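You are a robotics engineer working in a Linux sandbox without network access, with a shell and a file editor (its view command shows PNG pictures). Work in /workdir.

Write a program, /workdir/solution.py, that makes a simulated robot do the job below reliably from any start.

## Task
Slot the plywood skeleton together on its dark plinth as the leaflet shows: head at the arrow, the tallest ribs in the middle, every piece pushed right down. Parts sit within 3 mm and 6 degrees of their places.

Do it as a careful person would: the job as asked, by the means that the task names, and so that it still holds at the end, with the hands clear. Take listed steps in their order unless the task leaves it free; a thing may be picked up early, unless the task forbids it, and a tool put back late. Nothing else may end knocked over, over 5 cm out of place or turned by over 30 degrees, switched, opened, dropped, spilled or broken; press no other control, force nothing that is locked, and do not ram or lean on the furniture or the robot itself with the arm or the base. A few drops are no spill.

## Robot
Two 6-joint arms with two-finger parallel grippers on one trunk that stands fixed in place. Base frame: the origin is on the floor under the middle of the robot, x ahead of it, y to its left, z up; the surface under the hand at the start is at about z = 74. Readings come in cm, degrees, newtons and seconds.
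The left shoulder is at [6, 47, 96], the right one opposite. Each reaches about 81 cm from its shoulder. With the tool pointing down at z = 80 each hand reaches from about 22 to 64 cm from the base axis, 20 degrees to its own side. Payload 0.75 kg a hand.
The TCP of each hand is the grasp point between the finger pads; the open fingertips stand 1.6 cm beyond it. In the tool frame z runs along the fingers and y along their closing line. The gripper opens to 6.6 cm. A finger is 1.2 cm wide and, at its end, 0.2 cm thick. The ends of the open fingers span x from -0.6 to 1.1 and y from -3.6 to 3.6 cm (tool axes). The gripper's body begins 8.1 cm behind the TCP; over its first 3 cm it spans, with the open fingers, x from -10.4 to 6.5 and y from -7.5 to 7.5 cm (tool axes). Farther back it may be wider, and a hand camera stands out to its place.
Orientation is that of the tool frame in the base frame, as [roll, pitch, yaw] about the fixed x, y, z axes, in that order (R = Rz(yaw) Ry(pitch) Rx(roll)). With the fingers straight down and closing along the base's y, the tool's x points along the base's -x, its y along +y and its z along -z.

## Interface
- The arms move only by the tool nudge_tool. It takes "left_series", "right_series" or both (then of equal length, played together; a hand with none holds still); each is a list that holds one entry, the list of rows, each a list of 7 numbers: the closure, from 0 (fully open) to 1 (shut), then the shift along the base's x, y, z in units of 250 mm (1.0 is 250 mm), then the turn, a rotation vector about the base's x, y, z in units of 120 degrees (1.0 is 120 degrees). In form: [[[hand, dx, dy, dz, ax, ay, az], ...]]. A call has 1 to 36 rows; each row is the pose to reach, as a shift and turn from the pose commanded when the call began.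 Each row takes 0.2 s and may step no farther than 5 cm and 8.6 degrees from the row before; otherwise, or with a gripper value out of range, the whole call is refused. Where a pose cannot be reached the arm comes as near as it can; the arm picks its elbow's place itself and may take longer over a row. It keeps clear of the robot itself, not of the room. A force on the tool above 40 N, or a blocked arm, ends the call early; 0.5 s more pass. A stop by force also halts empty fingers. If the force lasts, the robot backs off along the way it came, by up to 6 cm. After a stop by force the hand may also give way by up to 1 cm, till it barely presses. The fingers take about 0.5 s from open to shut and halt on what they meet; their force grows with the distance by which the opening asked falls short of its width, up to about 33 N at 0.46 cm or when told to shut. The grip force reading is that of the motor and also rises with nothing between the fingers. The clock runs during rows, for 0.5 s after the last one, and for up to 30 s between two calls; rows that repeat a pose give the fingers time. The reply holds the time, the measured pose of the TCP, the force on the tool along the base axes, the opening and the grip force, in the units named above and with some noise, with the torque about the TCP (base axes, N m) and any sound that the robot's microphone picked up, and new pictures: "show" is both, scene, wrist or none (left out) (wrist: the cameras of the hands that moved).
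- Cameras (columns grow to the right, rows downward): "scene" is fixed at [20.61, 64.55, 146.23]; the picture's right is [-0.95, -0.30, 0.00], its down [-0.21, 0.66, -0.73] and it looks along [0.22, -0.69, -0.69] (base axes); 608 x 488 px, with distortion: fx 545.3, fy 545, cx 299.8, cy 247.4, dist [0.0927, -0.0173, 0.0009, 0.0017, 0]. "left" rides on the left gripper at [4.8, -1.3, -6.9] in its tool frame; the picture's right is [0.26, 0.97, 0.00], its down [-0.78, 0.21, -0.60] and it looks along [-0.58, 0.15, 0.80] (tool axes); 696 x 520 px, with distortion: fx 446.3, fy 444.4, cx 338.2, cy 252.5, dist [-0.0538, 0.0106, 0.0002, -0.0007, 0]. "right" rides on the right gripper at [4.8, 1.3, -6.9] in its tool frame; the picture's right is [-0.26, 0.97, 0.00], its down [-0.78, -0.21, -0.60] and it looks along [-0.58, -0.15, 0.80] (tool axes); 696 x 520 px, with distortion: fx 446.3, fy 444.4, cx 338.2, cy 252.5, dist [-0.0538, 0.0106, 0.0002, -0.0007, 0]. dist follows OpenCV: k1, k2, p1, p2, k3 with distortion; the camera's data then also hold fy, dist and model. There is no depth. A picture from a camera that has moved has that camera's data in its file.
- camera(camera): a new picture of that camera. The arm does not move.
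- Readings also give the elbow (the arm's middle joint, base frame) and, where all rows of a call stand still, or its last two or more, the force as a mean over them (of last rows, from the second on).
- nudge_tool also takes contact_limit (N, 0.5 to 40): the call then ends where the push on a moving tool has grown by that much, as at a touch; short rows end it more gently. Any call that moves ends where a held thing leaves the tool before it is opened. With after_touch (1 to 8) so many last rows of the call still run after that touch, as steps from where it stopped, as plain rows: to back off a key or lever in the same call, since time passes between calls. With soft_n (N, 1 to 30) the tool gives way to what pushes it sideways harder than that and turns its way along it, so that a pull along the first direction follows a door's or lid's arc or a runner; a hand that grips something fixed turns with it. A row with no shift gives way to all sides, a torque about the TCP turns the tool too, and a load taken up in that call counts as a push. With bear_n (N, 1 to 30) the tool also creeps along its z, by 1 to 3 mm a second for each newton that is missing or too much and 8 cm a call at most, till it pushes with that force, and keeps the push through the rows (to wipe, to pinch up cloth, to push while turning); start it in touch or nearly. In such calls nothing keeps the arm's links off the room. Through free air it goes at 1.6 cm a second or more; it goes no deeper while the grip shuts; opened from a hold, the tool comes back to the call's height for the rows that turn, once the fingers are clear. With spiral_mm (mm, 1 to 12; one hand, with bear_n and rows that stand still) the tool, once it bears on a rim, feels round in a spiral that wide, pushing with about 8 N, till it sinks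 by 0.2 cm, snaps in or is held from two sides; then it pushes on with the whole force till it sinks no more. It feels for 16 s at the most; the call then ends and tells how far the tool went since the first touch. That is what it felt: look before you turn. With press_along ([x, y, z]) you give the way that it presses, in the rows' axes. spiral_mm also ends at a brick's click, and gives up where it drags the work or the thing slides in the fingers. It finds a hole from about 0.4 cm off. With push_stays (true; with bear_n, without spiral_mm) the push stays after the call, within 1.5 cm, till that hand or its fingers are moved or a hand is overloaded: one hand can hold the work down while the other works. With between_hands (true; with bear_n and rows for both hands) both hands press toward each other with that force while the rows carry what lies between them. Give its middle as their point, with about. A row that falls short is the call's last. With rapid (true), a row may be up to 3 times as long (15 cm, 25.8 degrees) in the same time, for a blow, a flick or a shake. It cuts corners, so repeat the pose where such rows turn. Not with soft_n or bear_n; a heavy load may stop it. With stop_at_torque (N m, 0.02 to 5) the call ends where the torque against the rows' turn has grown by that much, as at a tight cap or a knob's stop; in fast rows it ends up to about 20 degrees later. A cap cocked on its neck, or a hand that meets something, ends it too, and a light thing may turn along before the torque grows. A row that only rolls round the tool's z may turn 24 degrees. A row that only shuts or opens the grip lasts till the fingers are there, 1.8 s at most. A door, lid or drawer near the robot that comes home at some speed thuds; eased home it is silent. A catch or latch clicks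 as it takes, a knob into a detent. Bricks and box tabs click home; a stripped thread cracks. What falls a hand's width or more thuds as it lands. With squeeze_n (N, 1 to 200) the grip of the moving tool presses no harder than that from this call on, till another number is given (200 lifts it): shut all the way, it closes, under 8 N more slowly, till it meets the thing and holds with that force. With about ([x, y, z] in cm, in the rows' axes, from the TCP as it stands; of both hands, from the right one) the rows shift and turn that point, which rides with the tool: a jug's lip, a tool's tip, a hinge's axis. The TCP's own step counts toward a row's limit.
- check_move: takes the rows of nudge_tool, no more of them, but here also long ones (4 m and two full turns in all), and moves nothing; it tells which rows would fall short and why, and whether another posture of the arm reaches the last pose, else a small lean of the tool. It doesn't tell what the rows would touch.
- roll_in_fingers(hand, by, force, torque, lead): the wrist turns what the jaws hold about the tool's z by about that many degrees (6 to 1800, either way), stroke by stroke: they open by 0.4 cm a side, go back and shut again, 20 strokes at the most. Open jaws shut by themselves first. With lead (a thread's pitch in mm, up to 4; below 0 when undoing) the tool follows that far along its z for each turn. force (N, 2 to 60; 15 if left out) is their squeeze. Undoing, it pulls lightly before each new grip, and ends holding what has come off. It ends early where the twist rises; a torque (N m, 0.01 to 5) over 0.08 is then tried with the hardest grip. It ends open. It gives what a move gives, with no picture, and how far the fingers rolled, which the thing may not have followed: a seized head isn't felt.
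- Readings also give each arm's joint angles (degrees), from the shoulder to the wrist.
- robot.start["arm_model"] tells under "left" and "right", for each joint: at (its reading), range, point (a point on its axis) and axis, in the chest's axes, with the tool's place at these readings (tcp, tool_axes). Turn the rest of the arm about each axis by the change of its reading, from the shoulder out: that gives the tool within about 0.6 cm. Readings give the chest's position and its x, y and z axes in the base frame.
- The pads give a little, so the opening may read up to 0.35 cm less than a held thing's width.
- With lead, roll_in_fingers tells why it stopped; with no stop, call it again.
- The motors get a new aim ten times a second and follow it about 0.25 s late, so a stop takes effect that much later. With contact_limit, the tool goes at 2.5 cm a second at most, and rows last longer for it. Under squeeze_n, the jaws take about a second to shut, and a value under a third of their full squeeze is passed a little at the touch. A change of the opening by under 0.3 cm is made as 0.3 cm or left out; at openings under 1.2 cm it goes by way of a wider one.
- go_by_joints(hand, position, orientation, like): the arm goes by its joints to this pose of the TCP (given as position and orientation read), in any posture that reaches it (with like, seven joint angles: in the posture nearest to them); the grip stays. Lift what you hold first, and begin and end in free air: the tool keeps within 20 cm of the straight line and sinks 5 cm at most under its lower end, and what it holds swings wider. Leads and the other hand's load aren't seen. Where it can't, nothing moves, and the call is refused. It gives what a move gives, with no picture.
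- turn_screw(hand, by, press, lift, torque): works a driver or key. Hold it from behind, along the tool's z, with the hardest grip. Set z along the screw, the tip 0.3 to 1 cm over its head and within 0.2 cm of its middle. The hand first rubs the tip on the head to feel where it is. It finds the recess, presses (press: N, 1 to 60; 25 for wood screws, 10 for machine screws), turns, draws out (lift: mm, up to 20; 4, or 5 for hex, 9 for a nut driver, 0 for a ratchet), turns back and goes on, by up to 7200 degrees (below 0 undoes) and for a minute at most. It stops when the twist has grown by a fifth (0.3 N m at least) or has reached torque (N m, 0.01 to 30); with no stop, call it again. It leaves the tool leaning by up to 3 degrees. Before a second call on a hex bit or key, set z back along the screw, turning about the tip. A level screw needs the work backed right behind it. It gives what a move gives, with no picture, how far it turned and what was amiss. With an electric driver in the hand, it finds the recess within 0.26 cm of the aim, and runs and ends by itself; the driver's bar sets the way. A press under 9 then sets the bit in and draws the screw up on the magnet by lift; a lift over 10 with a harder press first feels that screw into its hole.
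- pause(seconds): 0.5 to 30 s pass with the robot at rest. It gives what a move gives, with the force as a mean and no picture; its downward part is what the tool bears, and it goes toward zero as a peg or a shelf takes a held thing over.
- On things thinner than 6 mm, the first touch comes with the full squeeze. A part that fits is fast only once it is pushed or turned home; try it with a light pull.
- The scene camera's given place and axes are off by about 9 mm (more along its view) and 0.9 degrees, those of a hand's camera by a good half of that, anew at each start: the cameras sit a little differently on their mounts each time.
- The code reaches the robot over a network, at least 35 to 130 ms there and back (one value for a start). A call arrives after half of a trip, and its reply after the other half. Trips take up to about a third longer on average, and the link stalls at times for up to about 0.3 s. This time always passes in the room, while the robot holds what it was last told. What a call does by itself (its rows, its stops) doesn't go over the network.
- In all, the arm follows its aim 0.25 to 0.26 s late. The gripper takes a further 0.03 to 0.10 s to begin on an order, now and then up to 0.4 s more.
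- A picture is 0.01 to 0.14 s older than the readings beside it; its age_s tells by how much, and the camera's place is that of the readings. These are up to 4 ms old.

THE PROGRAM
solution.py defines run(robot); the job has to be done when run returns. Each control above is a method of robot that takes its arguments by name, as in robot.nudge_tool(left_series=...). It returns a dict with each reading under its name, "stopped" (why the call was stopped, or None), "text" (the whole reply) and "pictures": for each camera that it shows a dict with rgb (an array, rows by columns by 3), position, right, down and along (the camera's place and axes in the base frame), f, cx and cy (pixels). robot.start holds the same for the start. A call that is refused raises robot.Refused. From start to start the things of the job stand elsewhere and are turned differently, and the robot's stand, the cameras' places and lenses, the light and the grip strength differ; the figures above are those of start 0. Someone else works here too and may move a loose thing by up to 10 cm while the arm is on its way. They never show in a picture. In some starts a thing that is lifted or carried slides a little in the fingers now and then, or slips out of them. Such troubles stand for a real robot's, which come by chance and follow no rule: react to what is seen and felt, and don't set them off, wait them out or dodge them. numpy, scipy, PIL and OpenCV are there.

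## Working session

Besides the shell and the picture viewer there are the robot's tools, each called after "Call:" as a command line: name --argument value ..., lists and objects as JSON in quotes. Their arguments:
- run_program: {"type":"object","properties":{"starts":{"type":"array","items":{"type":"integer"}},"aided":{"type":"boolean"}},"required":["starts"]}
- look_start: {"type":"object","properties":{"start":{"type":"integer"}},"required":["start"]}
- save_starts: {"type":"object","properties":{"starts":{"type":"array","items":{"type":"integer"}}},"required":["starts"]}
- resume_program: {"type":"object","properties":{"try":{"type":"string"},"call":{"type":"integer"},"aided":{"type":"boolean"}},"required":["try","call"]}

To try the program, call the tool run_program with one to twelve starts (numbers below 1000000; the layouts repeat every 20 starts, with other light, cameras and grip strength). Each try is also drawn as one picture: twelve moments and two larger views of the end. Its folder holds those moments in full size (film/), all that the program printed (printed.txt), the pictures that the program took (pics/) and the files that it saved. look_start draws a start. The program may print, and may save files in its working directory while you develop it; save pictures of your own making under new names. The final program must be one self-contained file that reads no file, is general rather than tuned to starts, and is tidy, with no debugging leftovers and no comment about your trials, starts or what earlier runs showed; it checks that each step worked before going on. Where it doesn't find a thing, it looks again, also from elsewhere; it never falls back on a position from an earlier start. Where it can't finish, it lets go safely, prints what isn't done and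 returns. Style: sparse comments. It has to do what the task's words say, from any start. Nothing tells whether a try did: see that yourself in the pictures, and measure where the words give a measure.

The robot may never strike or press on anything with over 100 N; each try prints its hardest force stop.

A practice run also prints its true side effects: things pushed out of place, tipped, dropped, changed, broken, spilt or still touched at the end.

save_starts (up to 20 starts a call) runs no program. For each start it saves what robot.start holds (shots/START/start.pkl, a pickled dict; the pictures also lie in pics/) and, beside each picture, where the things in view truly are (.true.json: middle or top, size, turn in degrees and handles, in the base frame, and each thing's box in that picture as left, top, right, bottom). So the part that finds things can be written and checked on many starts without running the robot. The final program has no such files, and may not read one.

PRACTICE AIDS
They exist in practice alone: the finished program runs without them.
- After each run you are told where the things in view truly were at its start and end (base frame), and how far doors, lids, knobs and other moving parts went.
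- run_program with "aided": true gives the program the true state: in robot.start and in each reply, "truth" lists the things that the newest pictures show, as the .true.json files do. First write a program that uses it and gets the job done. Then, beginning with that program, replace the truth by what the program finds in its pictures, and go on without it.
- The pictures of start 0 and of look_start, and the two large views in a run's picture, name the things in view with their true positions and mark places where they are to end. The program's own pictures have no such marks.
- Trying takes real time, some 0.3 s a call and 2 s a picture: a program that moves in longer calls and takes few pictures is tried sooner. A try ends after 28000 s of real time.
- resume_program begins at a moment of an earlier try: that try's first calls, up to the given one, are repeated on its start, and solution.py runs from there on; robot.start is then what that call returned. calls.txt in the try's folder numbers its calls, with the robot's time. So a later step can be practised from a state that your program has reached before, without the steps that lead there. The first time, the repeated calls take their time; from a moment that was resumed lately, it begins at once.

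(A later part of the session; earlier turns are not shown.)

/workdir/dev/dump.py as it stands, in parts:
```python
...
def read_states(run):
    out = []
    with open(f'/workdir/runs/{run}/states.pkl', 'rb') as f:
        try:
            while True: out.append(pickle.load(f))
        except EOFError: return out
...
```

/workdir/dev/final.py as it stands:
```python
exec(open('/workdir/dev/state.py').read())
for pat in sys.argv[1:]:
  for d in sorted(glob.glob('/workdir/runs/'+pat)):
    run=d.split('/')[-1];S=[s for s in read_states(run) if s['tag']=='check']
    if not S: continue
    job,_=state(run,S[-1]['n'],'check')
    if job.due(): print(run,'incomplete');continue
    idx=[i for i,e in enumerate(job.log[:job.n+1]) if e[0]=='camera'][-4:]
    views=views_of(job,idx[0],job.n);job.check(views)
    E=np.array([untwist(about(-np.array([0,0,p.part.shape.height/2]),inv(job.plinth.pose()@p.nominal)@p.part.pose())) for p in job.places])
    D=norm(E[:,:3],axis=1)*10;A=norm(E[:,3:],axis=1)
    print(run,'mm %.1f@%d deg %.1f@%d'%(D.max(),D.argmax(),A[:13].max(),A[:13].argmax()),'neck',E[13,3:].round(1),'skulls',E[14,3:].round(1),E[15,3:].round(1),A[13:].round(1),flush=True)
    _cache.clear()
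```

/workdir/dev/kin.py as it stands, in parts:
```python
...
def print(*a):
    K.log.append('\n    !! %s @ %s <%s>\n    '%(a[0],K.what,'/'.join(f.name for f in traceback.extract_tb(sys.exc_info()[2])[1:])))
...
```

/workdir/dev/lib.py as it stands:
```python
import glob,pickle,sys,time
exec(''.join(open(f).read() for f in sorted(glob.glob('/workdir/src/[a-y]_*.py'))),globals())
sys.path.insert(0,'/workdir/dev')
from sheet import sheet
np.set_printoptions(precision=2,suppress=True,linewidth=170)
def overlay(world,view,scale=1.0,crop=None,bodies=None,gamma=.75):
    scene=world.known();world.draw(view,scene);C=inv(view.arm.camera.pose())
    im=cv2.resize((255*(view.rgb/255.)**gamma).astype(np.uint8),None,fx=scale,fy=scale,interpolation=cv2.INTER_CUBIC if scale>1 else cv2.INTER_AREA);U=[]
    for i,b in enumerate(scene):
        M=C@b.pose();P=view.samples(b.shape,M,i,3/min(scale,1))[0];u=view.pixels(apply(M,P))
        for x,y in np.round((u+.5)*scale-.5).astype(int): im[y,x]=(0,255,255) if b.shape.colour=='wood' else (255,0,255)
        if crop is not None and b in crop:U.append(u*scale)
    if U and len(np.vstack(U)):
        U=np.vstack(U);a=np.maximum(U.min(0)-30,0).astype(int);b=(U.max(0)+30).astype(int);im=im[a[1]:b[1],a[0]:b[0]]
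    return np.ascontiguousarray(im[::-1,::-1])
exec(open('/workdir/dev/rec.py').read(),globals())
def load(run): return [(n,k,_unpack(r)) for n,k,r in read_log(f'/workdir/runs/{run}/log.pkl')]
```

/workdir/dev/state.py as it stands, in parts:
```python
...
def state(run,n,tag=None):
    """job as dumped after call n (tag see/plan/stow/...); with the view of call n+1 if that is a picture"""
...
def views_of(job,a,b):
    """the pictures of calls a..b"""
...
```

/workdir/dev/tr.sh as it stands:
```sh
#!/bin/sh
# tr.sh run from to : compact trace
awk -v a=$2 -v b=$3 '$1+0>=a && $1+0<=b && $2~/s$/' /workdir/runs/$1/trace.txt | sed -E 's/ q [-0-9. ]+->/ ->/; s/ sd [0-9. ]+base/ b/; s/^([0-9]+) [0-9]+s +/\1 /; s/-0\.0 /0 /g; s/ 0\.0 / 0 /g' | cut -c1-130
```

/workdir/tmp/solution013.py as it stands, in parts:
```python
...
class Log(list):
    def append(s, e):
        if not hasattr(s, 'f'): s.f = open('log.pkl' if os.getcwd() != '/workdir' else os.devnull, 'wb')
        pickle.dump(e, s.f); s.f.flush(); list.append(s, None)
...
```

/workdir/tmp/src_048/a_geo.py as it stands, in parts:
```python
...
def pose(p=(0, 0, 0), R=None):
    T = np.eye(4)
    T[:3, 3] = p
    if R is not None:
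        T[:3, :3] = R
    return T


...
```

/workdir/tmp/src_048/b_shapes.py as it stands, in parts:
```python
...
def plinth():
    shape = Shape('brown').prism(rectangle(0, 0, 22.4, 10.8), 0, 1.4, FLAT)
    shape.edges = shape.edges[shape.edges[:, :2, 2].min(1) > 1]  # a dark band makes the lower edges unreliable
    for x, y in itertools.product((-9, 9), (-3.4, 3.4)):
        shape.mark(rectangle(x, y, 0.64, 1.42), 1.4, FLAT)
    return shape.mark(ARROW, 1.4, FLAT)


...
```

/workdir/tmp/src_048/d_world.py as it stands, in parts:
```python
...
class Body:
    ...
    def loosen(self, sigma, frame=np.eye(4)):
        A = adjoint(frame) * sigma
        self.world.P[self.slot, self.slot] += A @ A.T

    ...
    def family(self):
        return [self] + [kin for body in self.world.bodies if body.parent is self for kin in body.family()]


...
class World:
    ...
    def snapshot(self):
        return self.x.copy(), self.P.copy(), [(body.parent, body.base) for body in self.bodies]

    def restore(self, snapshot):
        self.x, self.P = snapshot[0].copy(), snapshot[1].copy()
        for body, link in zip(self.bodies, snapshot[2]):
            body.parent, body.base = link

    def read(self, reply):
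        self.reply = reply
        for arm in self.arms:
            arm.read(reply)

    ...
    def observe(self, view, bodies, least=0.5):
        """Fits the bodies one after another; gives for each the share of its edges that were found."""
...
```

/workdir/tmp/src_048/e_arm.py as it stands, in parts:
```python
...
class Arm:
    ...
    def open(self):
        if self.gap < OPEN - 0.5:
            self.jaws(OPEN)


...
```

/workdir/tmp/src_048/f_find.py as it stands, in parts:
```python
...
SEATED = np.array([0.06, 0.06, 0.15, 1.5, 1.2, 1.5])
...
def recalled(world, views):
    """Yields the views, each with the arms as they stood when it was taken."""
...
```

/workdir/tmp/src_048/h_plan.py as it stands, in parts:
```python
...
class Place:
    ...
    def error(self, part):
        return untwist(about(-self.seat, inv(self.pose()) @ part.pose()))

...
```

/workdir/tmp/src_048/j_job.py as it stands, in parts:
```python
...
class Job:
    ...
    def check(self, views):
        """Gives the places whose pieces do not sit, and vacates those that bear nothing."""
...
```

Call:
run_program --starts '[126,127,128,129,130,132,133]'

```text
start 126: the program ran to its end; ended at 1086 s after 681 calls; force stops 0; side effects: none; picture: runs/049_start126/film.png
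truly, at the start (base frame, cm): dark plinth middle [48.3, -4.1, 74.7], turned -84.0 degrees; pair of legs middle [33.5, 0.4, 78.0], turned -95.0 degrees; pair of legs middle [33.2, -9.5, 78.0], turned -94.0 degrees; backbone middle [59.2, -3.0, 77.0], turned -84.0 degrees; shortest rib middle [34.9, 18.3, 78.0], turned -95.0 degrees; short rib middle [32.2, -23.9, 78.9], turned -94.0 degrees; tall rib middle [34.0, 7.5, 79.8], turned -95.0 degrees; tallest rib middle [35.5, 25.5, 80.7], turned -95.0 degrees; tallest rib middle [32.7, -16.7, 80.7], turned -94.0 degrees; tall rib middle [31.9, -27.5, 79.8], turned -94.0 degrees; short rib middle [34.3, 11.1, 78.9], turned -95.0 degrees; shortest rib middle [33.7, 4.0, 78.0], turned -95.0 degrees; tail bone middle [35.2, 21.9, 76.5], turned -95.0 degrees; tail bone middle [32.4, -20.3, 76.5], turned -94.0 degrees; neck crosspiece middle [32.9, -13.1, 75.9], turned -94.0 degrees; skull half middle [34.6, 14.7, 76.3], turned -5.0 degrees
truly, at the end (base frame, cm): dark plinth middle [48.3, -4.1, 74.7], turned -85.0 degrees; pair of legs middle [47.4, 4.8, 78.0], turned -84.0 degrees; pair of legs middle [49.2, -13.1, 78.0], turned -84.0 degrees; backbone middle [48.5, -5.3, 80.8], turned -84.0 degrees; shortest rib middle [47.6, 2.8, 81.5], turned -84.0 degrees; short rib middle [48.9, -9.1, 82.4], turned -85.0 degrees; tall rib middle [48.1, -1.2, 83.3], turned -84.0 degrees; tallest rib middle [48.3, -3.2, 84.2], turned -84.0 degrees; tallest rib middle [48.4, -5.1, 84.2], turned -84.0 degrees; tall rib middle [48.6, -7.1, 83.3], turned -84.0 degrees; short rib middle [47.9, 0.9, 82.4], turned -84.0 degrees; shortest rib middle [49.0, -11.1, 81.5], turned -85.0 degrees; tail bone middle [49.5, -15.7, 81.2], turned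 -84.0 degrees; tail bone middle [49.7, -18.1, 80.2], turned -85.0 degrees; neck crosspiece middle [47.0, 9.2, 82.6], turned -84.0 degrees; skull half middle [45.5, 10.3, 83.3], turned -84.0 degrees
681 The skeleton is complete.
real 1069 cpu 186 p1 p1 b1 A1 A1 B1 B1 C1 C1 D1 D1 t1 t1 t'1 n1 n1 s1 s1 s1

start 127: the program ran to its end; ended at 1044 s after 635 calls; force stops 0; side effects: none; picture: runs/049_start127/film.png
truly, at the start (base frame, cm): dark plinth middle [42.2, 5.4, 74.7], turned -97.0 degrees; pair of legs middle [28.3, 11.6, 78.0], turned -90.0 degrees; pair of legs middle [27.4, -3.0, 78.0], turned -93.0 degrees; backbone middle [55.4, 12.6, 77.0], turned -104.0 degrees; shortest rib middle [28.5, 29.6, 78.0], turned -90.0 degrees; short rib middle [26.7, -17.4, 78.9], turned -93.0 degrees; tall rib middle [28.4, 18.8, 79.8], turned -90.0 degrees; tallest rib middle [28.5, 36.8, 80.7], turned -90.0 degrees; tallest rib middle [27.0, -10.2, 80.7], turned -93.0 degrees; tall rib middle [26.5, -21.0, 79.8], turned -93.0 degrees; short rib middle [28.4, 22.4, 78.9], turned -90.0 degrees; shortest rib middle [28.4, 15.2, 78.0], turned -90.0 degrees; tail bone middle [28.5, 33.2, 76.5], turned -90.0 degrees; tail bone middle [26.9, -13.8, 76.5], turned -93.0 degrees; neck crosspiece middle [27.2, -6.6, 75.9], turned -93.0 degrees; skull half middle [28.4, 26.0, 76.3], turned 0.0 degrees
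truly, at the end (base frame, cm): dark plinth middle [42.2, 5.4, 74.7], turned -97.0 degrees; pair of legs middle [41.0, -3.5, 78.0], turned -97.0 degrees; pair of legs middle [43.4, 14.4, 78.0], turned -97.0 degrees; backbone middle [42.0, 4.3, 80.8], turned -97.0 degrees; shortest rib middle [43.1, 12.4, 81.5], turned -98.0 degrees; short rib middle [41.5, 0.5, 82.4], turned -97.0 degrees; tall rib middle [42.6, 8.4, 83.3], turned -98.0 degrees; tallest rib middle [42.3, 6.4, 84.2], turned -97.0 degrees; tallest rib middle [42.1, 4.5, 84.2], turned -97.0 degrees; tall rib middle [41.8, 2.5, 83.3], turned -97.0 degrees; short rib middle [42.8, 10.4, 82.4], turned -97.0 degrees; shortest rib middle [41.3, -1.5, 81.5], turned 83.0 degrees; tail bone middle [40.7, -6.0, 81.2], turned -97.0 degrees; tail bone middle [40.4, -8.4, 80.2], turned -98.0 degrees; neck crosspiece middle [43.9, 18.7, 82.6], turned -97.0 degrees; skull half middle [45.4, 19.8, 83.3], turned -97.0 degrees
635 The skeleton is complete.
real 1038 cpu 195 p1 p1 b1 A1 A1 B1 B1 C1 C1 D1 D1 D1 t1 t1 t1 n1 s1 s1 s1

start 128: the program ran to its end; ended at 991 s after 618 calls; force stops 0; side effects: none; picture: runs/049_start128/film.png
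truly, at the start (base frame, cm): dark plinth middle [43.3, 5.8, 74.7], turned -97.0 degrees; pair of legs middle [26.5, 12.1, 78.0], turned -93.0 degrees; pair of legs middle [27.0, 3.8, 78.0], turned -85.0 degrees; backbone middle [56.4, 4.8, 77.0], turned -87.0 degrees; shortest rib middle [27.5, 30.0, 78.0], turned -93.0 degrees; short rib middle [28.1, -10.5, 78.9], turned -85.0 degrees; tall rib middle [26.9, 19.3, 79.8], turned -93.0 degrees; tallest rib middle [27.8, 37.2, 80.7], turned -93.0 degrees; tallest rib middle [27.5, -3.4, 80.7], turned -85.0 degrees; tall rib middle [28.4, -14.1, 79.8], turned -85.0 degrees; short rib middle [27.1, 22.8, 78.9], turned -93.0 degrees; shortest rib middle [26.7, 15.7, 78.0], turned -93.0 degrees; tail bone middle [27.6, 33.6, 76.5], turned -93.0 degrees; tail bone middle [27.8, -7.0, 76.5], turned -85.0 degrees; neck crosspiece middle [27.2, 0.2, 75.9], turned -85.0 degrees; skull half middle [27.2, 26.4, 76.3], turned -3.0 degrees
truly, at the end (base frame, cm): dark plinth middle [43.3, 5.8, 74.7], turned -97.0 degrees; pair of legs middle [44.4, 14.7, 78.0], turned -97.0 degrees; pair of legs middle [42.3, -3.1, 78.0], turned -97.0 degrees; backbone middle [43.2, 4.6, 80.8], turned -96.0 degrees; shortest rib middle [42.5, -1.2, 81.5], turned -96.0 degrees; short rib middle [42.8, 0.8, 82.4], turned -96.0 degrees; tall rib middle [43.7, 8.8, 83.3], turned -96.0 degrees; tallest rib middle [43.2, 4.8, 84.2], turned -96.0 degrees; tallest rib middle [43.4, 6.8, 84.2], turned -96.0 degrees; tall rib middle [43.0, 2.8, 83.3], turned -96.0 degrees; short rib middle [43.9, 10.8, 82.4], turned -97.0 degrees; shortest rib middle [44.1, 12.8, 81.5], turned -96.0 degrees; tail bone middle [42.1, -5.7, 81.2], turned -96.0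 degrees; tail bone middle [41.8, -8.1, 80.2], turned -97.0 degrees; neck crosspiece middle [44.8, 19.1, 82.6], turned -96.0 degrees; skull half middle [43.6, 20.5, 83.3], turned -96.0 degrees
618 The skeleton is complete.
real 1003 cpu 195 p1 p1 b1 A1 A1 B1 B'1 C1 C1 D1 D1 t1 t1 t1 n1 s1 s1 s1

start 129: the program ran to its end; ended at 1135 s after 665 calls; force stops 0; side effects: none; picture: runs/049_start129/film.png
truly, at the start (base frame, cm): dark plinth middle [47.5, -13.7, 74.7], turned -99.0 degrees; pair of legs middle [33.4, -2.1, 78.0], turned -91.0 degrees; pair of legs middle [32.0, -9.8, 78.0], turned -91.0 degrees; backbone middle [58.8, -12.2, 77.0], turned -90.0 degrees; shortest rib middle [33.9, 15.9, 78.0], turned -91.0 degrees; short rib middle [31.7, -24.2, 78.9], turned -91.0 degrees; tall rib middle [33.6, 5.1, 79.8], turned -91.0 degrees; tallest rib middle [34.0, 23.1, 80.7], turned -91.0 degrees; tallest rib middle [31.8, -17.0, 80.7], turned -91.0 degrees; tall rib middle [31.6, -27.8, 79.8], turned -91.0 degrees; short rib middle [33.7, 8.7, 78.9], turned -91.0 degrees; shortest rib middle [33.5, 1.5, 78.0], turned -91.0 degrees; tail bone middle [34.0, 19.5, 76.5], turned -91.0 degrees; tail bone middle [31.7, -20.6, 76.5], turned -91.0 degrees; neck crosspiece middle [31.9, -13.4, 75.9], turned -91.0 degrees; skull half middle [33.7, 12.3, 76.3], turned -1.0 degrees
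truly, at the end (base frame, cm): dark plinth middle [47.5, -13.7, 74.7], turned -99.0 degrees; pair of legs middle [46.1, -22.6, 78.0], turned -99.0 degrees; pair of legs middle [49.0, -4.8, 78.0], turned -99.0 degrees; backbone middle [47.4, -14.9, 80.8], turned -99.0 degrees; shortest rib middle [48.6, -6.7, 81.5], turned -99.0 degrees; short rib middle [46.8, -18.6, 82.4], turned -99.0 degrees; tall rib middle [48.0, -10.7, 83.3], turned -99.0 degrees; tallest rib middle [47.7, -12.7, 84.2], turned -99.0 degrees; tallest rib middle [47.4, -14.7, 84.2], turned -99.0 degrees; tall rib middle [47.1, -16.6, 83.3], turned -99.0 degrees; short rib middle [48.3, -8.7, 82.4], turned -99.0 degrees; shortest rib middle [46.5, -20.6, 81.5], turned -99.0 degrees; tail bone middle [45.7, -25.1, 81.2], turned -99.0 degrees; tail bone middle [45.4, -27.5, 80.2], turned -99.0 degrees; neck crosspiece middle [49.6, -0.5, 82.6], turned -99.0 degrees; skull half middle [48.4, 1.0, 83.3], turned -99.0 degrees
631 Trouble: the skull half does not sit in its place.
665 The skeleton is complete.
real 1066 cpu 180 p1 p1 b1 A1 A1 A1 B1 B1 C1 C1 D1 D1 t1 t1 t1 n1 s1 s1 s1

start 130: the program ran to its end; ended at 1117 s after 727 calls; force stops 0; side effects: none; picture: runs/049_start130/film.png
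truly, at the start (base frame, cm): dark plinth middle [48.8, -6.3, 74.7], turned -95.0 degrees; pair of legs middle [32.4, -8.4, 78.0], turned -94.0 degrees; pair of legs middle [34.9, -20.5, 78.0], turned -92.0 degrees; backbone middle [60.0, -12.3, 77.0], turned -93.0 degrees; shortest rib middle [33.7, 9.6, 78.0], turned -94.0 degrees; short rib middle [34.5, -34.9, 78.9], turned -92.0 degrees; tall rib middle [32.9, -1.2, 79.8], turned -94.0 degrees; tallest rib middle [34.2, 16.8, 80.7], turned -94.0 degrees; tallest rib middle [34.7, -27.7, 80.7], turned -92.0 degrees; tall rib middle [34.4, -38.5, 79.8], turned -92.0 degrees; short rib middle [33.2, 2.4, 78.9], turned -94.0 degrees; shortest rib middle [32.7, -4.8, 78.0], turned -94.0 degrees; tail bone middle [33.9, 13.2, 76.5], turned -94.0 degrees; tail bone middle [34.6, -31.3, 76.5], turned -92.0 degrees; neck crosspiece middle [34.8, -24.1, 75.9], turned -92.0 degrees; skull half middle [33.4, 6.0, 76.3], turned -4.0 degrees
truly, at the end (base frame, cm): dark plinth middle [48.8, -6.3, 74.7], turned -95.0 degrees; pair of legs middle [49.6, 2.6, 78.0], turned -95.0 degrees; pair of legs middle [48.0, -15.3, 78.0], turned -95.0 degrees; backbone middle [48.7, -7.5, 80.8], turned -95.0 degrees; shortest rib middle [49.4, 0.6, 81.5], turned -95.0 degrees; short rib middle [49.3, -1.4, 82.4], turned -95.0 degrees; tall rib middle [48.6, -9.4, 83.3], turned -95.0 degrees; tallest rib middle [48.9, -5.4, 84.2], turned -95.0 degrees; tallest rib middle [48.7, -7.4, 84.2], turned -95.0 degrees; tall rib middle [49.1, -3.4, 83.3], turned -95.0 degrees; short rib middle [48.4, -11.3, 82.4], turned -95.0 degrees; shortest rib middle [48.2, -13.3, 81.5], turned -95.0 degrees; tail bone middle [47.8, -17.9, 81.2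], turned -95.0 degrees; tail bone middle [47.6, -20.3, 80.2], turned -95.0 degrees; neck crosspiece middle [50.0, 7.0, 82.6], turned -94.0 degrees; skull half middle [48.7, 8.3, 83.3], turned -94.0 degrees
727 The skeleton is complete.
real 1110 cpu 190 p1 p3 b1 A1 A1 B1 B1 C1 C1 C1 D1 D1 t1 t1 t1 n1 n1 s'2 s1 s1

start 132: the program ran to its end; ended at 1068 s after 676 calls; force stops 0; side effects: none; picture: runs/049_start132/film.png
truly, at the start (base frame, cm): dark plinth middle [42.1, 0.5, 74.7], turned -83.0 degrees; pair of legs middle [28.2, 0.8, 78.0], turned -91.0 degrees; pair of legs middle [27.1, -8.2, 78.0], turned -89.0 degrees; backbone middle [55.0, 3.6, 77.0], turned -85.0 degrees; shortest rib middle [28.7, 18.8, 78.0], turned -91.0 degrees; short rib middle [27.3, -22.6, 78.9], turned -89.0 degrees; tall rib middle [28.4, 8.0, 79.8], turned -91.0 degrees; tallest rib middle [28.9, 26.0, 80.7], turned -91.0 degrees; tallest rib middle [27.2, -15.4, 80.7], turned -89.0 degrees; tall rib middle [27.3, -26.2, 79.8], turned -89.0 degrees; short rib middle [28.5, 11.6, 78.9], turned -91.0 degrees; shortest rib middle [28.3, 4.4, 78.0], turned -91.0 degrees; tail bone middle [28.8, 22.4, 76.5], turned -91.0 degrees; tail bone middle [27.2, -19.0, 76.5], turned -89.0 degrees; neck crosspiece middle [27.2, -11.8, 75.9], turned -89.0 degrees; skull half middle [28.5, 15.2, 76.3], turned -1.0 degrees
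truly, at the end (base frame, cm): dark plinth middle [42.1, 0.5, 74.7], turned -83.0 degrees; pair of legs middle [41.0, 9.5, 78.0], turned -83.0 degrees; pair of legs middle [43.2, -8.4, 78.0], turned -83.0 degrees; backbone middle [42.3, -0.7, 80.8], turned -83.0 degrees; shortest rib middle [41.3, 7.5, 81.5], turned 97.0 degrees; short rib middle [42.7, -4.4, 82.4], turned -83.0 degrees; tall rib middle [41.8, 3.5, 83.3], turned -83.0 degrees; tallest rib middle [42.0, 1.5, 84.2], turned -83.0 degrees; tallest rib middle [42.2, -0.5, 84.2], turned -83.0 degrees; tall rib middle [42.5, -2.4, 83.3], turned -83.0 degrees; short rib middle [41.5, 5.5, 82.4], turned -83.0 degrees; shortest rib middle [42.9, -6.4, 81.5], turned 97.0 degrees; tail bone middle [43.5, -11.0, 81.2], turned -83.0 degrees; tail bone middle [43.8, -13.4, 80.2], turned -83.0 degrees; neck crosspiece middle [40.5, 13.8, 82.6], turned -83.0 degrees; skull half middle [38.9, 14.8, 83.3], turned -83.0 degrees
676 The skeleton is complete.
real 1061 cpu 194 p1 p1 b1 A1 A1 B1 B1 C1 C1 D1 D1 D1 t1 t1 t1 n1 n1 s1 s1 s1

start 133: the program ran to its end; ended at 1030 s after 636 calls; force stops 0; side effects: none; picture: runs/049_start133/film.png
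truly, at the start (base frame, cm): dark plinth middle [48.2, 7.3, 74.7], turned -98.0 degrees; pair of legs middle [32.0, 6.2, 78.0], turned -89.0 degrees; pair of legs middle [32.3, 0.5, 78.0], turned -92.0 degrees; backbone middle [59.3, 7.6, 77.0], turned -92.0 degrees; shortest rib middle [31.6, 24.2, 78.0], turned -89.0 degrees; short rib middle [31.9, -13.9, 78.9], turned -92.0 degrees; tall rib middle [31.8, 13.4, 79.8], turned -89.0 degrees; tallest rib middle [31.4, 31.4, 80.7], turned -89.0 degrees; tallest rib middle [32.1, -6.7, 80.7], turned -92.0 degrees; tall rib middle [31.8, -17.5, 79.8], turned -92.0 degrees; short rib middle [31.7, 17.0, 78.9], turned -89.0 degrees; shortest rib middle [31.9, 9.8, 78.0], turned -89.0 degrees; tail bone middle [31.5, 27.8, 76.5], turned -89.0 degrees; tail bone middle [32.0, -10.3, 76.5], turned -92.0 degrees; neck crosspiece middle [32.2, -3.1, 75.9], turned -92.0 degrees; skull half middle [31.6, 20.6, 76.3], turned 1.0 degrees
truly, at the end (base frame, cm): dark plinth middle [48.2, 7.3, 74.7], turned -98.0 degrees; pair of legs middle [47.0, -1.6, 78.0], turned -98.0 degrees; pair of legs middle [49.4, 16.2, 78.0], turned -98.0 degrees; backbone middle [48.0, 6.1, 80.8], turned -98.0 degrees; shortest rib middle [49.1, 14.3, 81.5], turned -98.0 degrees; short rib middle [47.6, 2.4, 82.4], turned -98.0 degrees; tall rib middle [48.6, 10.3, 83.3], turned -98.0 degrees; tallest rib middle [48.1, 6.3, 84.2], turned -98.0 degrees; tallest rib middle [48.3, 8.3, 84.2], turned -97.0 degrees; tall rib middle [47.8, 4.3, 83.3], turned -98.0 degrees; shortest rib middle [47.3, 0.4, 81.5], turned -98.0 degrees; tail bone middle [46.7, -4.2, 81.2], turned -97.0 degrees; tail bone middle [46.4, -6.5, 80.2], turned -98.0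 degrees; neck crosspiece middle [50.0, 20.6, 82.6], turned -97.0 degrees; skull half middle [48.7, 22.0, 83.3], turned -97.0 degrees; skull half middle [51.5, 21.6, 83.3], turned -97.0 degrees
636 The skeleton is complete.
real 1033 cpu 176 p1 p2 b1 A1 A1 B1 B1 C1 C1 D1 D1 t'1 t1 t1 n1 s1 s1 s'1
```

```bash
cd /workdir; python dev/final.py '049*'; dev/tr.sh 049_start129 610 670
```

```text
049_start126 mm 0.9@14 deg 0.7@11 neck [-3.1  0.4  0.1] skulls [-0.8 -5.4  0.1] [-0.7 -5.5  0. ] [3.1 5.4 5.6]
049_start127 mm 1.0@5 deg 2.3@7 neck [-2.6 -1.1  0.4] skulls [ 1.4 -5.4  0.1] [ 1.4 -5.4  0.3] [2.9 5.6 5.6]
049_start128 mm 1.0@3 deg 0.7@7 neck [-2.9  0.1  0.4] skulls [-0.2 -5.5  0.4] [ 0.4 -5.6 -0.1] [2.9 5.5 5.6]
049_start129 mm 1.1@11 deg 0.9@7 neck [-3.2 -0.4  0.1] skulls [ 0.5 -5.5  0.4] [-0.3 -6.4 -0.5] [3.3 5.5 6.4]
049_start130 mm 1.0@15 deg 0.6@11 neck [-2.6  0.2  1.1] skulls [-0.5 -5.   1. ] [ 0.5 -5.2  0.7] [2.8 5.1 5.3]
049_start132 mm 1.0@14 deg 0.4@5 neck [-3.2  0.   0.4] skulls [ 0.1 -5.4  0.4] [ 0.7 -5.8 -0.1] [3.2 5.4 5.8]
049_start133 mm 0.8@15 deg 0.8@8 neck [-2.8 -0.2  0.3] skulls [-0.1 -5.5  0.4] [ 0.7 -5.7  0.2] [2.8 5.5 5.7]
610 mv4 lag -0.1 0.2 -0.7 -> -0.2 -0.1 16.7 |0 0 0.0
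611 see l 95-8----------8X7 err -0.5 1.3 16.6 |0 -0.2 0 sunk -0.3 b 47.64 -13.54 -99.0
612 see r 98-9898998-9--6X7 err -0.6 1.3 16.3 |0.0 -0.3 0 sunk -0.4 b 47.64 -13.50 -99.1
613 mv1 lag 0.6 0.4 -1.4 -> -0.5 0.6 15.1 |-0.1 0 0.1
615 mv4 lag -0.1 -0.3 -1.1 -> 0.3 -0.1 6.4 |-0.2 -0.2 0.2
616 see l 97-7----------8X8 err -0.4 -0.4 6.4 |-0.2 0.1 0.2 sunk -0.4 b 47.66 -13.52 -99.1
617 see r 98-9898989-9--6X7 err -0.2 -0.5 5.7 |0 0.1 0.2 sunk -0.7 b 47.67 -13.50 -99.1
618 mv1 lag -0.5 0.6 -1.2 -> -0.5 -0.7 4.0 |-0.1 0.3 -0.2
619 see l 97-6----------8X8 err 0.5 -0.2 5.0 |-0.2 0.3 -0.2 sunk -0.5 b 47.62 -13.47 -99.0
620 see r 98-9898989-9--8X6 err 0.4 -0.2 4.9 |-0.1 0.5 -0.1 sunk -0.6 b 47.66 -13.50 -99.1
621 mv1 lag -0.9 0.5 -0.7 -> -0.4 -1.0 2.8 |-0.2 0.1 0.0
622 see l 97-7----------7X8 err -0.3 -0.3 0.3 |-0.4 -0.3 0.1 sunk -3.6 b 47.67 -13.51 -99.2
623 see r 98-9899999-9--6X8 err -0.2 -0.2 0.1 |-0.3 -0.4 0.2 sunk -4.0 b 47.68 -13.51 -99.1
626 see r 98-9899988-9--XX8 err 0 0.5 -3.6 |1.3 -4.4 2.6 sunk -3.8 b 47.65 -13.50 -99.2
628 vantage yaw 46 dip 28 dist 16 of 13
629 see r -9-9----9--9--XX9 err -0.2 0.2 -3.5 |1.0 -5.5 0.3 sunk -3.8 b 47.68 -13.54 -99.0
630 vantage yaw 6 dip 42 dist 17 of 12
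631 see r -8-9----9--9--XX9 err 0 0.3 -3.5 |1.3 -5.5 0.5 sunk -3.8 b 47.68 -13.52 -99.0
631 PRINT Trouble: the skull half does not sit in its place.
631 STOW
631 STOCK
654 CHECK faults [] worst 0.8 0.5 0.2 |2.3 5.2 1.0 at [11 12 10 13 14 13]
654 find_at skull half True
654 racks ['', ''] [np.float64(0.9926470588235294), np.float64(0.9852941176470589)]
654 STOW
656 vantage yaw 11 dip 28 dist 0 of 13
658 vantage yaw -51 dip 21 dist 0 of 10
661 vantage yaw 26 dip 58 dist 0 of 19
663 vantage yaw -30 dip 28 dist 0 of 21
664 CHECK faults [] worst 0.9 0.8 0.6 |3.2 6.4 0.9 at [11 15 11 13 15  7]
664 STOW
665 PRINT The skeleton is complete.
```

```bash
cd /workdir; cat > tmp/hd.py <<'EOF'
exec(open('dev/state.py').read())
run=sys.argv[1]
S=[s for s in read_states(run) if s['tag']=='check']
job,_=state(run,S[-1]['n'],'check')
idx=[i for i,e in enumerate(job.log[:job.n+1]) if e[0]=='camera'][-4:]
views=views_of(job,idx[0],job.n);job.check(views);w=job.world
ims=[]
sk=[p.part for p in job.places[-2:]]
for v in recalled(w,views):
    b=w.snapshot()
    for p in job.places[-3:]: p.part.loosen(SEATED*2,pose(p.seat))
    s=w.observe(v,job.plinth.family())
    print(v.n,[s[p.part] for p in job.places[-3:]],[p.error(p.part)[3:].round(1) for p in job.places[-3:]])
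    w.restore(b)
    im=overlay(w,v,4,crop=sk);ims.append(cv2.resize(im,None,fx=min(1,600/im.shape[1],500/im.shape[0]),fy=min(1,600/im.shape[1],500/im.shape[0]),interpolation=cv2.INTER_AREA))
o=np.zeros((1000,1200,3),np.uint8)
for i,im in enumerate(ims): o[i//2*500:i//2*500+im.shape[0],i%2*600:i%2*600+im.shape[1]]=im
cv2.imwrite('tmp/a.png',o[...,::-1])
EOF
python tmp/hd.py 049_start129
```

```text
657 [np.float64(0.813953488372093), np.float64(0.8482142857142857), np.float64(0.8809523809523809)] [array([-3.8, -0.6,  1. ]), array([ 0.8, -5.3,  0.5]), array([-0.5, -6.5, -1.7])]
659 [None, None, None] [array([-3.2, -0.4,  0.1]), array([ 0.5, -5.5,  0.4]), array([-0.3, -6.4, -0.5])]
662 [np.float64(0.9782608695652174), np.float64(0.9823008849557522), np.float64(0.9310344827586207)] [array([-2.7, -0.6,  0.4]), array([ 0.5, -5.3,  0.5]), array([ 1.2, -5.3,  0.7])]
664 [None, None, None] [array([-3.2, -0.5,  0.1]), array([ 0.5, -5.5,  0.4]), array([-0.3, -6.4, -0.5])]
```

View /workdir/tmp/a.png

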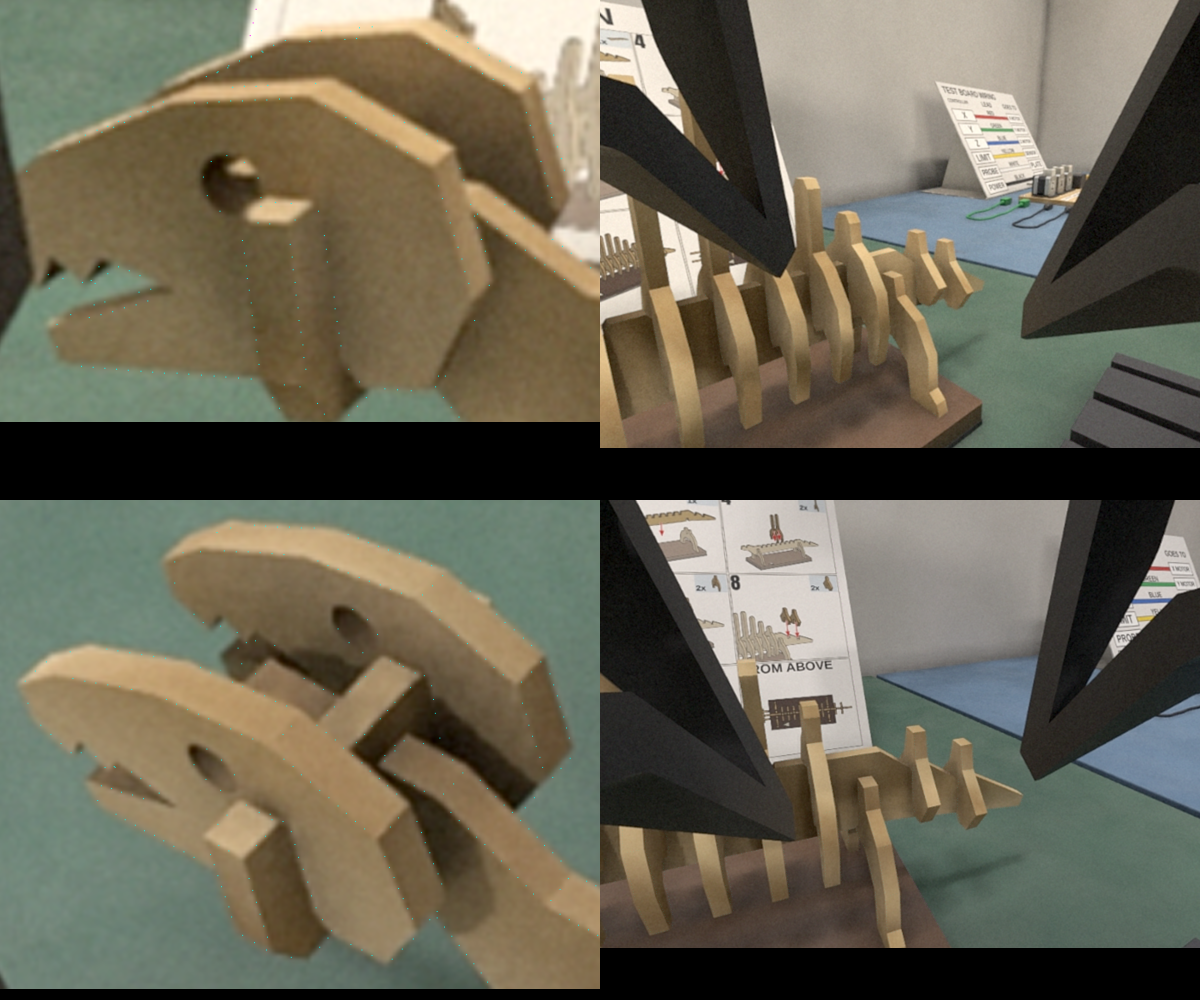

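Call:
run_program --starts '[134,135,136,137,138,139,140]'

```text
start 134: the program ran to its end; ended at 1064 s after 682 calls; force stops 0; side effects: none; picture: runs/050_start134/film.png
truly, at the start (base frame, cm): dark plinth middle [47.9, -4.1, 74.7], turned -90.0 degrees; pair of legs middle [34.2, 5.7, 78.0], turned -92.0 degrees; pair of legs middle [34.4, -10.5, 78.0], turned -90.0 degrees; backbone middle [58.6, 5.4, 77.0], turned -96.0 degrees; shortest rib middle [34.8, 23.7, 78.0], turned -92.0 degrees; short rib middle [34.5, -24.9, 78.9], turned -90.0 degrees; tall rib middle [34.4, 12.9, 79.8], turned -92.0 degrees; tallest rib middle [35.1, 30.9, 80.7], turned -92.0 degrees; tallest rib middle [34.4, -17.7, 80.7], turned -90.0 degrees; tall rib middle [34.5, -28.5, 79.8], turned -90.0 degrees; short rib middle [34.6, 16.5, 78.9], turned -92.0 degrees; shortest rib middle [34.3, 9.3, 78.0], turned -92.0 degrees; tail bone middle [35.0, 27.3, 76.5], turned -92.0 degrees; tail bone middle [34.5, -21.3, 76.5], turned -90.0 degrees; neck crosspiece middle [34.4, -14.1, 75.9], turned -90.0 degrees; skull half middle [34.7, 20.1, 76.3], turned -2.0 degrees
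truly, at the end (base frame, cm): dark plinth middle [47.9, -4.1, 74.7], turned -90.0 degrees; pair of legs middle [47.9, 4.9, 78.0], turned -90.0 degrees; pair of legs middle [47.8, -13.1, 78.0], turned -90.0 degrees; backbone middle [47.8, -5.3, 80.8], turned -90.0 degrees; shortest rib middle [47.8, -11.1, 81.5], turned -91.0 degrees; short rib middle [47.8, -9.1, 82.4], turned -90.0 degrees; tall rib middle [47.8, -1.1, 83.3], turned -90.0 degrees; tallest rib middle [47.9, -3.1, 84.2], turned -90.0 degrees; tallest rib middle [47.8, -5.1, 84.2], turned -90.0 degrees; tall rib middle [47.8, -7.1, 83.3], turned -91.0 degrees; short rib middle [47.9, 0.9, 82.4], turned -90.0 degrees; shortest rib middle [47.9, 2.9, 81.5], turned -90.0 degrees; tail bone middle [47.8, -15.7, 81.2], turned -90.0 degrees; tail bone middle [47.8, -18.1, 80.2], turned -90.0 degrees; neck crosspiece middle [47.9, 9.3, 82.6], turned -90.0 degrees; skull half middle [46.5, 10.5, 83.3], turned -90.0 degrees
682 The skeleton is complete.
real 1062 cpu 176 p1 p1 b1 A1 A1 B1 B1 C1 C1 D1 D1 D1 t1 t1 t1 n1 n1 s1 s1 s1

start 135: the program ran to its end; ended at 1143 s after 679 calls; force stops 0; side effects: none; picture: runs/050_start135/film.png
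truly, at the start (base frame, cm): dark plinth middle [47.5, -8.0, 74.7], turned -93.0 degrees; pair of legs middle [34.9, -5.4, 78.0], turned -85.0 degrees; pair of legs middle [33.5, -11.8, 78.0], turned -88.0 degrees; backbone middle [60.0, -10.7, 77.0], turned -96.0 degrees; shortest rib middle [33.3, 12.6, 78.0], turned -85.0 degrees; short rib middle [34.1, -26.2, 78.9], turned -88.0 degrees; tall rib middle [34.2, 1.8, 79.8], turned -85.0 degrees; tallest rib middle [32.7, 19.7, 80.7], turned -85.0 degrees; tallest rib middle [33.8, -19.0, 80.7], turned -88.0 degrees; tall rib middle [34.2, -29.8, 79.8], turned -88.0 degrees; short rib middle [33.9, 5.4, 78.9], turned -85.0 degrees; shortest rib middle [34.5, -1.8, 78.0], turned -85.0 degrees; tail bone middle [33.0, 16.2, 76.5], turned -85.0 degrees; tail bone middle [33.9, -22.6, 76.5], turned -88.0 degrees; neck crosspiece middle [33.7, -15.4, 75.9], turned -88.0 degrees; skull half middle [33.5, 9.0, 76.3], turned 5.0 degrees
truly, at the end (base frame, cm): dark plinth middle [47.5, -8.0, 74.7], turned -93.0 degrees; pair of legs middle [48.0, 1.0, 78.0], turned -93.0 degrees; pair of legs middle [47.0, -17.0, 78.0], turned -93.0 degrees; backbone middle [47.5, -9.2, 80.8], turned -93.0 degrees; shortest rib middle [47.9, -1.0, 81.5], turned -93.0 degrees; short rib middle [47.3, -13.0, 82.4], turned -94.0 degrees; tall rib middle [47.7, -5.0, 83.3], turned -93.0 degrees; tallest rib middle [47.6, -7.0, 84.2], turned -94.0 degrees; tallest rib middle [47.5, -9.0, 84.2], turned -93.0 degrees; tall rib middle [47.4, -11.0, 83.3], turned -93.0 degrees; short rib middle [47.8, -3.0, 82.4], turned -93.0 degrees; shortest rib middle [47.1, -15.0, 81.5], turned -93.0 degrees; tail bone middle [46.9, -19.6, 81.2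], turned -93.0 degrees; tail bone middle [46.7, -22.0, 80.2], turned -93.0 degrees; neck crosspiece middle [48.3, 5.4, 82.6], turned -93.0 degrees; skull half middle [46.9, 6.7, 83.3], turned -93.0 degrees
268 Trouble: the left arm was stopped in row 8 (left hand): the held thing left the tool; the commanded pose is now the measured one.
269 Trouble while putting back: the short rib slipped out of the fingers.
679 The skeleton is complete.
real 1093 cpu 193 p1 p1 b1 A1 A1 B1 B1 C1 C0 C1 D1 D1 t1 t1 t1 n1 n1 s1 s1 s1

start 136: the program ran to its end; ended at 1059 s after 695 calls; force stops 0; side effects: none; picture: runs/050_start136/film.png
truly, at the start (base frame, cm): dark plinth middle [42.6, -4.6, 74.7], turned -100.0 degrees; pair of legs middle [27.9, 6.4, 78.0], turned -87.0 degrees; pair of legs middle [28.2, -4.8, 78.0], turned -94.0 degrees; backbone middle [54.4, 0.1, 77.0], turned -97.0 degrees; shortest rib middle [26.9, 24.4, 78.0], turned -87.0 degrees; short rib middle [27.1, -19.1, 78.9], turned -94.0 degrees; tall rib middle [27.5, 13.6, 79.8], turned -87.0 degrees; tallest rib middle [26.5, 31.6, 80.7], turned -87.0 degrees; tallest rib middle [27.6, -12.0, 80.7], turned -94.0 degrees; tall rib middle [26.8, -22.7, 79.8], turned -94.0 degrees; short rib middle [27.3, 17.2, 78.9], turned -87.0 degrees; shortest rib middle [27.7, 10.0, 78.0], turned -87.0 degrees; tail bone middle [26.7, 28.0, 76.5], turned -87.0 degrees; tail bone middle [27.4, -15.6, 76.5], turned -94.0 degrees; neck crosspiece middle [27.9, -8.4, 75.9], turned -94.0 degrees; skull half middle [27.0, 20.8, 76.3], turned 3.0 degrees
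truly, at the end (base frame, cm): dark plinth middle [42.6, -4.6, 74.7], turned -100.0 degrees; pair of legs middle [44.2, 4.2, 78.0], turned -100.0 degrees; pair of legs middle [41.1, -13.5, 78.0], turned -100.0 degrees; backbone middle [42.5, -5.8, 80.8], turned -100.0 degrees; shortest rib middle [41.5, -11.5, 81.5], turned 80.0 degrees; short rib middle [41.8, -9.6, 82.4], turned -100.0 degrees; tall rib middle [43.2, -1.7, 83.3], turned -100.0 degrees; tallest rib middle [42.8, -3.6, 84.2], turned -100.0 degrees; tallest rib middle [42.5, -5.6, 84.2], turned -100.0 degrees; tall rib middle [42.2, -7.6, 83.3], turned -100.0 degrees; short rib middle [43.5, 0.3, 82.4], turned -100.0 degrees; shortest rib middle [43.8, 2.3, 81.5], turned 81.0 degrees; tail bone middle [40.7, -16.1, 81.2], turned -100.0 degrees; tail bone middle [40.3, -18.4, 80.2], turned -100.0 degrees; neck crosspiece middle [44.9, 8.6, 82.6], turned -100.0 degrees; skull half middle [46.5, 9.5, 83.3], turned -100.0 degrees
695 The skeleton is complete.
real 1060 cpu 183 p1 p1 b1 A1 A1 B1 B1 C1 C1 D1 D'1 t1 t1 t1 n1 s'1 s3 s1

start 137: the program ran to its end; ended at 998 s after 631 calls; force stops 0; side effects: none; picture: runs/050_start137/film.png
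truly, at the start (base frame, cm): dark plinth middle [43.9, 1.1, 74.7], turned -94.0 degrees; pair of legs middle [30.7, 7.1, 78.0], turned -84.0 degrees; pair of legs middle [28.1, -0.7, 78.0], turned -92.0 degrees; backbone middle [55.8, 6.8, 77.0], turned -91.0 degrees; shortest rib middle [28.9, 25.0, 78.0], turned -84.0 degrees; short rib middle [27.5, -15.1, 78.9], turned -92.0 degrees; tall rib middle [30.0, 14.3, 79.8], turned -84.0 degrees; tallest rib middle [28.1, 32.2, 80.7], turned -84.0 degrees; tallest rib middle [27.8, -7.9, 80.7], turned -92.0 degrees; tall rib middle [27.4, -18.7, 79.8], turned -92.0 degrees; short rib middle [29.6, 17.9, 78.9], turned -84.0 degrees; shortest rib middle [30.3, 10.7, 78.0], turned -84.0 degrees; tail bone middle [28.5, 28.6, 76.5], turned -84.0 degrees; tail bone middle [27.7, -11.5, 76.5], turned -92.0 degrees; neck crosspiece middle [27.9, -4.3, 75.9], turned -92.0 degrees; skull half middle [29.2, 21.5, 76.3], turned 6.0 degrees
truly, at the end (base frame, cm): dark plinth middle [43.9, 1.1, 74.7], turned -94.0 degrees; pair of legs middle [43.2, -7.9, 78.0], turned -94.0 degrees; pair of legs middle [44.5, 10.1, 78.0], turned -94.0 degrees; backbone middle [43.8, -0.1, 80.8], turned -94.0 degrees; shortest rib middle [43.3, -5.9, 81.5], turned 86.0 degrees; short rib middle [43.5, -3.9, 82.4], turned -94.0 degrees; tall rib middle [44.1, 4.1, 83.3], turned -94.0 degrees; tallest rib middle [43.8, 0.1, 84.2], turned -94.0 degrees; tallest rib middle [43.9, 2.1, 84.2], turned -94.0 degrees; tall rib middle [43.7, -1.8, 83.3], turned -94.0 degrees; short rib middle [44.2, 6.1, 82.4], turned -94.0 degrees; shortest rib middle [44.4, 8.1, 81.5], turned -94.0 degrees; tail bone middle [43.0, -10.4, 81.2], turned -94.0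 degrees; tail bone middle [42.8, -12.9, 80.2], turned -94.0 degrees; neck crosspiece middle [44.8, 14.5, 82.6], turned -92.0 degrees; skull half middle [43.5, 15.7, 83.3], turned -92.0 degrees
631 The skeleton is complete.
real 1013 cpu 178 p1 p1 b1 A1 A1 B1 B1 C1 C1 D1 D'1 t1 t1 t1 n1 s1 s1 s1

start 138: the program ran to its end; ended at 980 s after 618 calls; force stops 0; side effects: none; picture: runs/050_start138/film.png
truly, at the start (base frame, cm): dark plinth middle [47.5, 2.0, 74.7], turned -98.0 degrees; pair of legs middle [32.2, 8.5, 78.0], turned -90.0 degrees; pair of legs middle [32.2, 0.4, 78.0], turned -91.0 degrees; backbone middle [59.3, 3.3, 77.0], turned -93.0 degrees; shortest rib middle [32.2, 26.5, 78.0], turned -90.0 degrees; short rib middle [31.9, -14.0, 78.9], turned -91.0 degrees; tall rib middle [32.2, 15.7, 79.8], turned -90.0 degrees; tallest rib middle [32.2, 33.7, 80.7], turned -90.0 degrees; tallest rib middle [32.0, -6.8, 80.7], turned -91.0 degrees; tall rib middle [31.8, -17.6, 79.8], turned -91.0 degrees; short rib middle [32.2, 19.3, 78.9], turned -90.0 degrees; shortest rib middle [32.2, 12.1, 78.0], turned -90.0 degrees; tail bone middle [32.2, 30.1, 76.5], turned -90.0 degrees; tail bone middle [32.0, -10.4, 76.5], turned -91.0 degrees; neck crosspiece middle [32.1, -3.2, 75.9], turned -91.0 degrees; skull half middle [32.1, 22.9, 76.3], turned 0.0 degrees
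truly, at the end (base frame, cm): dark plinth middle [47.5, 2.0, 74.7], turned -98.0 degrees; pair of legs middle [46.3, -6.9, 78.0], turned -98.0 degrees; pair of legs middle [48.7, 10.9, 78.0], turned -98.0 degrees; backbone middle [47.4, 0.8, 80.8], turned -98.0 degrees; shortest rib middle [48.5, 8.9, 81.5], turned -98.0 degrees; short rib middle [46.9, -3.0, 82.4], turned -98.0 degrees; tall rib middle [47.9, 4.9, 83.3], turned -97.0 degrees; tallest rib middle [47.7, 3.0, 84.2], turned -98.0 degrees; tallest rib middle [47.4, 1.0, 84.2], turned -98.0 degrees; tall rib middle [47.1, -1.0, 83.3], turned -98.0 degrees; short rib middle [48.2, 7.0, 82.4], turned -98.0 degrees; shortest rib middle [46.6, -4.9, 81.5], turned -98.0 degrees; tail bone middle [46.0, -9.5, 81.2], turned -98.0 degrees; tail bone middle [45.7, -11.9, 80.2], turned -98.0 degrees; neck crosspiece middle [49.3, 15.2, 82.6], turned -98.0 degrees; skull half middle [48.1, 16.7, 83.3], turned -98.0 degrees
618 The skeleton is complete.
real 992 cpu 170 p2 p1 b1 A1 A1 B1 B1 C1 C1 D1 D1 t1 t1 t1 n1 s1 s1 s1

start 139: the program ran to its end; ended at 1059 s after 661 calls; force stops 0; side effects: none; picture: runs/050_start139/film.png
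truly, at the start (base frame, cm): dark plinth middle [42.2, -6.1, 74.7], turned -82.0 degrees; pair of legs middle [28.8, -5.3, 78.0], turned -86.0 degrees; pair of legs middle [27.0, -19.9, 78.0], turned -87.0 degrees; backbone middle [56.1, -8.4, 77.0], turned -102.0 degrees; shortest rib middle [27.5, 12.6, 78.0], turned -86.0 degrees; short rib middle [27.8, -34.3, 78.9], turned -87.0 degrees; tall rib middle [28.3, 1.9, 79.8], turned -86.0 degrees; tallest rib middle [27.0, 19.8, 80.7], turned -86.0 degrees; tallest rib middle [27.4, -27.1, 80.7], turned -87.0 degrees; tall rib middle [28.1, -37.9, 79.8], turned -87.0 degrees; short rib middle [28.0, 5.5, 78.9], turned -86.0 degrees; shortest rib middle [28.5, -1.7, 78.0], turned -86.0 degrees; tail bone middle [27.2, 16.2, 76.5], turned -86.0 degrees; tail bone middle [27.6, -30.7, 76.5], turned -87.0 degrees; neck crosspiece middle [27.2, -23.5, 75.9], turned -87.0 degrees; skull half middle [27.7, 9.0, 76.3], turned 4.0 degrees
truly, at the end (base frame, cm): dark plinth middle [42.2, -6.1, 74.7], turned -82.0 degrees; pair of legs middle [43.4, -15.0, 78.0], turned -82.0 degrees; pair of legs middle [41.0, 2.8, 78.0], turned -82.0 degrees; backbone middle [42.3, -7.3, 80.8], turned -82.0 degrees; shortest rib middle [41.2, 0.8, 81.5], turned 98.0 degrees; short rib middle [42.9, -11.1, 82.4], turned -82.0 degrees; tall rib middle [41.8, -3.1, 83.3], turned -82.0 degrees; tallest rib middle [42.0, -5.1, 84.2], turned -82.0 degrees; tallest rib middle [42.3, -7.1, 84.2], turned -82.0 degrees; tall rib middle [42.6, -9.1, 83.3], turned -82.0 degrees; short rib middle [41.5, -1.2, 82.4], turned -82.0 degrees; shortest rib middle [43.1, -13.0, 81.5], turned -82.0 degrees; tail bone middle [43.8, -17.6, 81.2],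 turned -82.0 degrees; tail bone middle [44.1, -20.0, 80.2], turned -82.0 degrees; neck crosspiece middle [40.4, 7.2, 82.6], turned -82.0 degrees; skull half middle [41.6, 8.6, 83.3], turned -82.0 degrees
661 The skeleton is complete.
real 1065 cpu 186 p1 p1 b1 A1 A1 B1 B1 C1 C1 D1 D1 D1 t1 t1 t1 n1 n1 s1 s1 s1

start 140: the program ran to its end; ended at 1006 s after 633 calls; force stops 0; side effects: none; picture: runs/050_start140/film.png
truly, at the start (base frame, cm): dark plinth middle [47.2, -5.7, 74.7], turned -96.0 degrees; pair of legs middle [32.9, 1.0, 78.0], turned -89.0 degrees; pair of legs middle [33.2, -9.5, 78.0], turned -94.0 degrees; backbone middle [59.1, -8.3, 77.0], turned -88.0 degrees; shortest rib middle [32.4, 19.0, 78.0], turned -89.0 degrees; short rib middle [32.3, -23.9, 78.9], turned -94.0 degrees; tall rib middle [32.7, 8.2, 79.8], turned -89.0 degrees; tallest rib middle [32.3, 26.2, 80.7], turned -89.0 degrees; tallest rib middle [32.7, -16.7, 80.7], turned -94.0 degrees; tall rib middle [32.0, -27.5, 79.8], turned -94.0 degrees; short rib middle [32.6, 11.8, 78.9], turned -89.0 degrees; shortest rib middle [32.8, 4.6, 78.0], turned -89.0 degrees; tail bone middle [32.3, 22.6, 76.5], turned -89.0 degrees; tail bone middle [32.5, -20.3, 76.5], turned -94.0 degrees; neck crosspiece middle [33.0, -13.1, 75.9], turned -94.0 degrees; skull half middle [32.5, 15.4, 76.3], turned 1.0 degrees
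truly, at the end (base frame, cm): dark plinth middle [47.2, -5.7, 74.7], turned -96.0 degrees; pair of legs middle [48.1, 3.3, 78.0], turned -96.0 degrees; pair of legs middle [46.3, -14.6, 78.0], turned -96.0 degrees; backbone middle [47.1, -6.9, 80.8], turned -96.0 degrees; shortest rib middle [47.9, 1.3, 81.5], turned -95.0 degrees; short rib middle [46.7, -10.6, 82.4], turned -96.0 degrees; tall rib middle [47.5, -2.7, 83.3], turned -96.0 degrees; tallest rib middle [47.3, -4.7, 84.2], turned -96.0 degrees; tallest rib middle [47.1, -6.7, 84.2], turned -96.0 degrees; tall rib middle [46.9, -8.7, 83.3], turned -96.0 degrees; short rib middle [47.7, -0.7, 82.4], turned -96.0 degrees; shortest rib middle [46.5, -12.7, 81.5], turned -95.0 degrees; tail bone middle [46.0, -17.2, 81.2], turned -96.0 degrees; tail bone middle [45.8, -19.6, 80.2], turned -96.0 degrees; neck crosspiece middle [48.5, 7.6, 82.6], turned -96.0 degrees; skull half middle [47.2, 9.0, 83.3], turned -96.0 degrees
633 The skeleton is complete.
real 1012 cpu 175 p1 p1 b1 A1 A1 B1 B1 C1 C1 D1 D1 t1 t1 t1 n1 n1 s1 s1 s1
```

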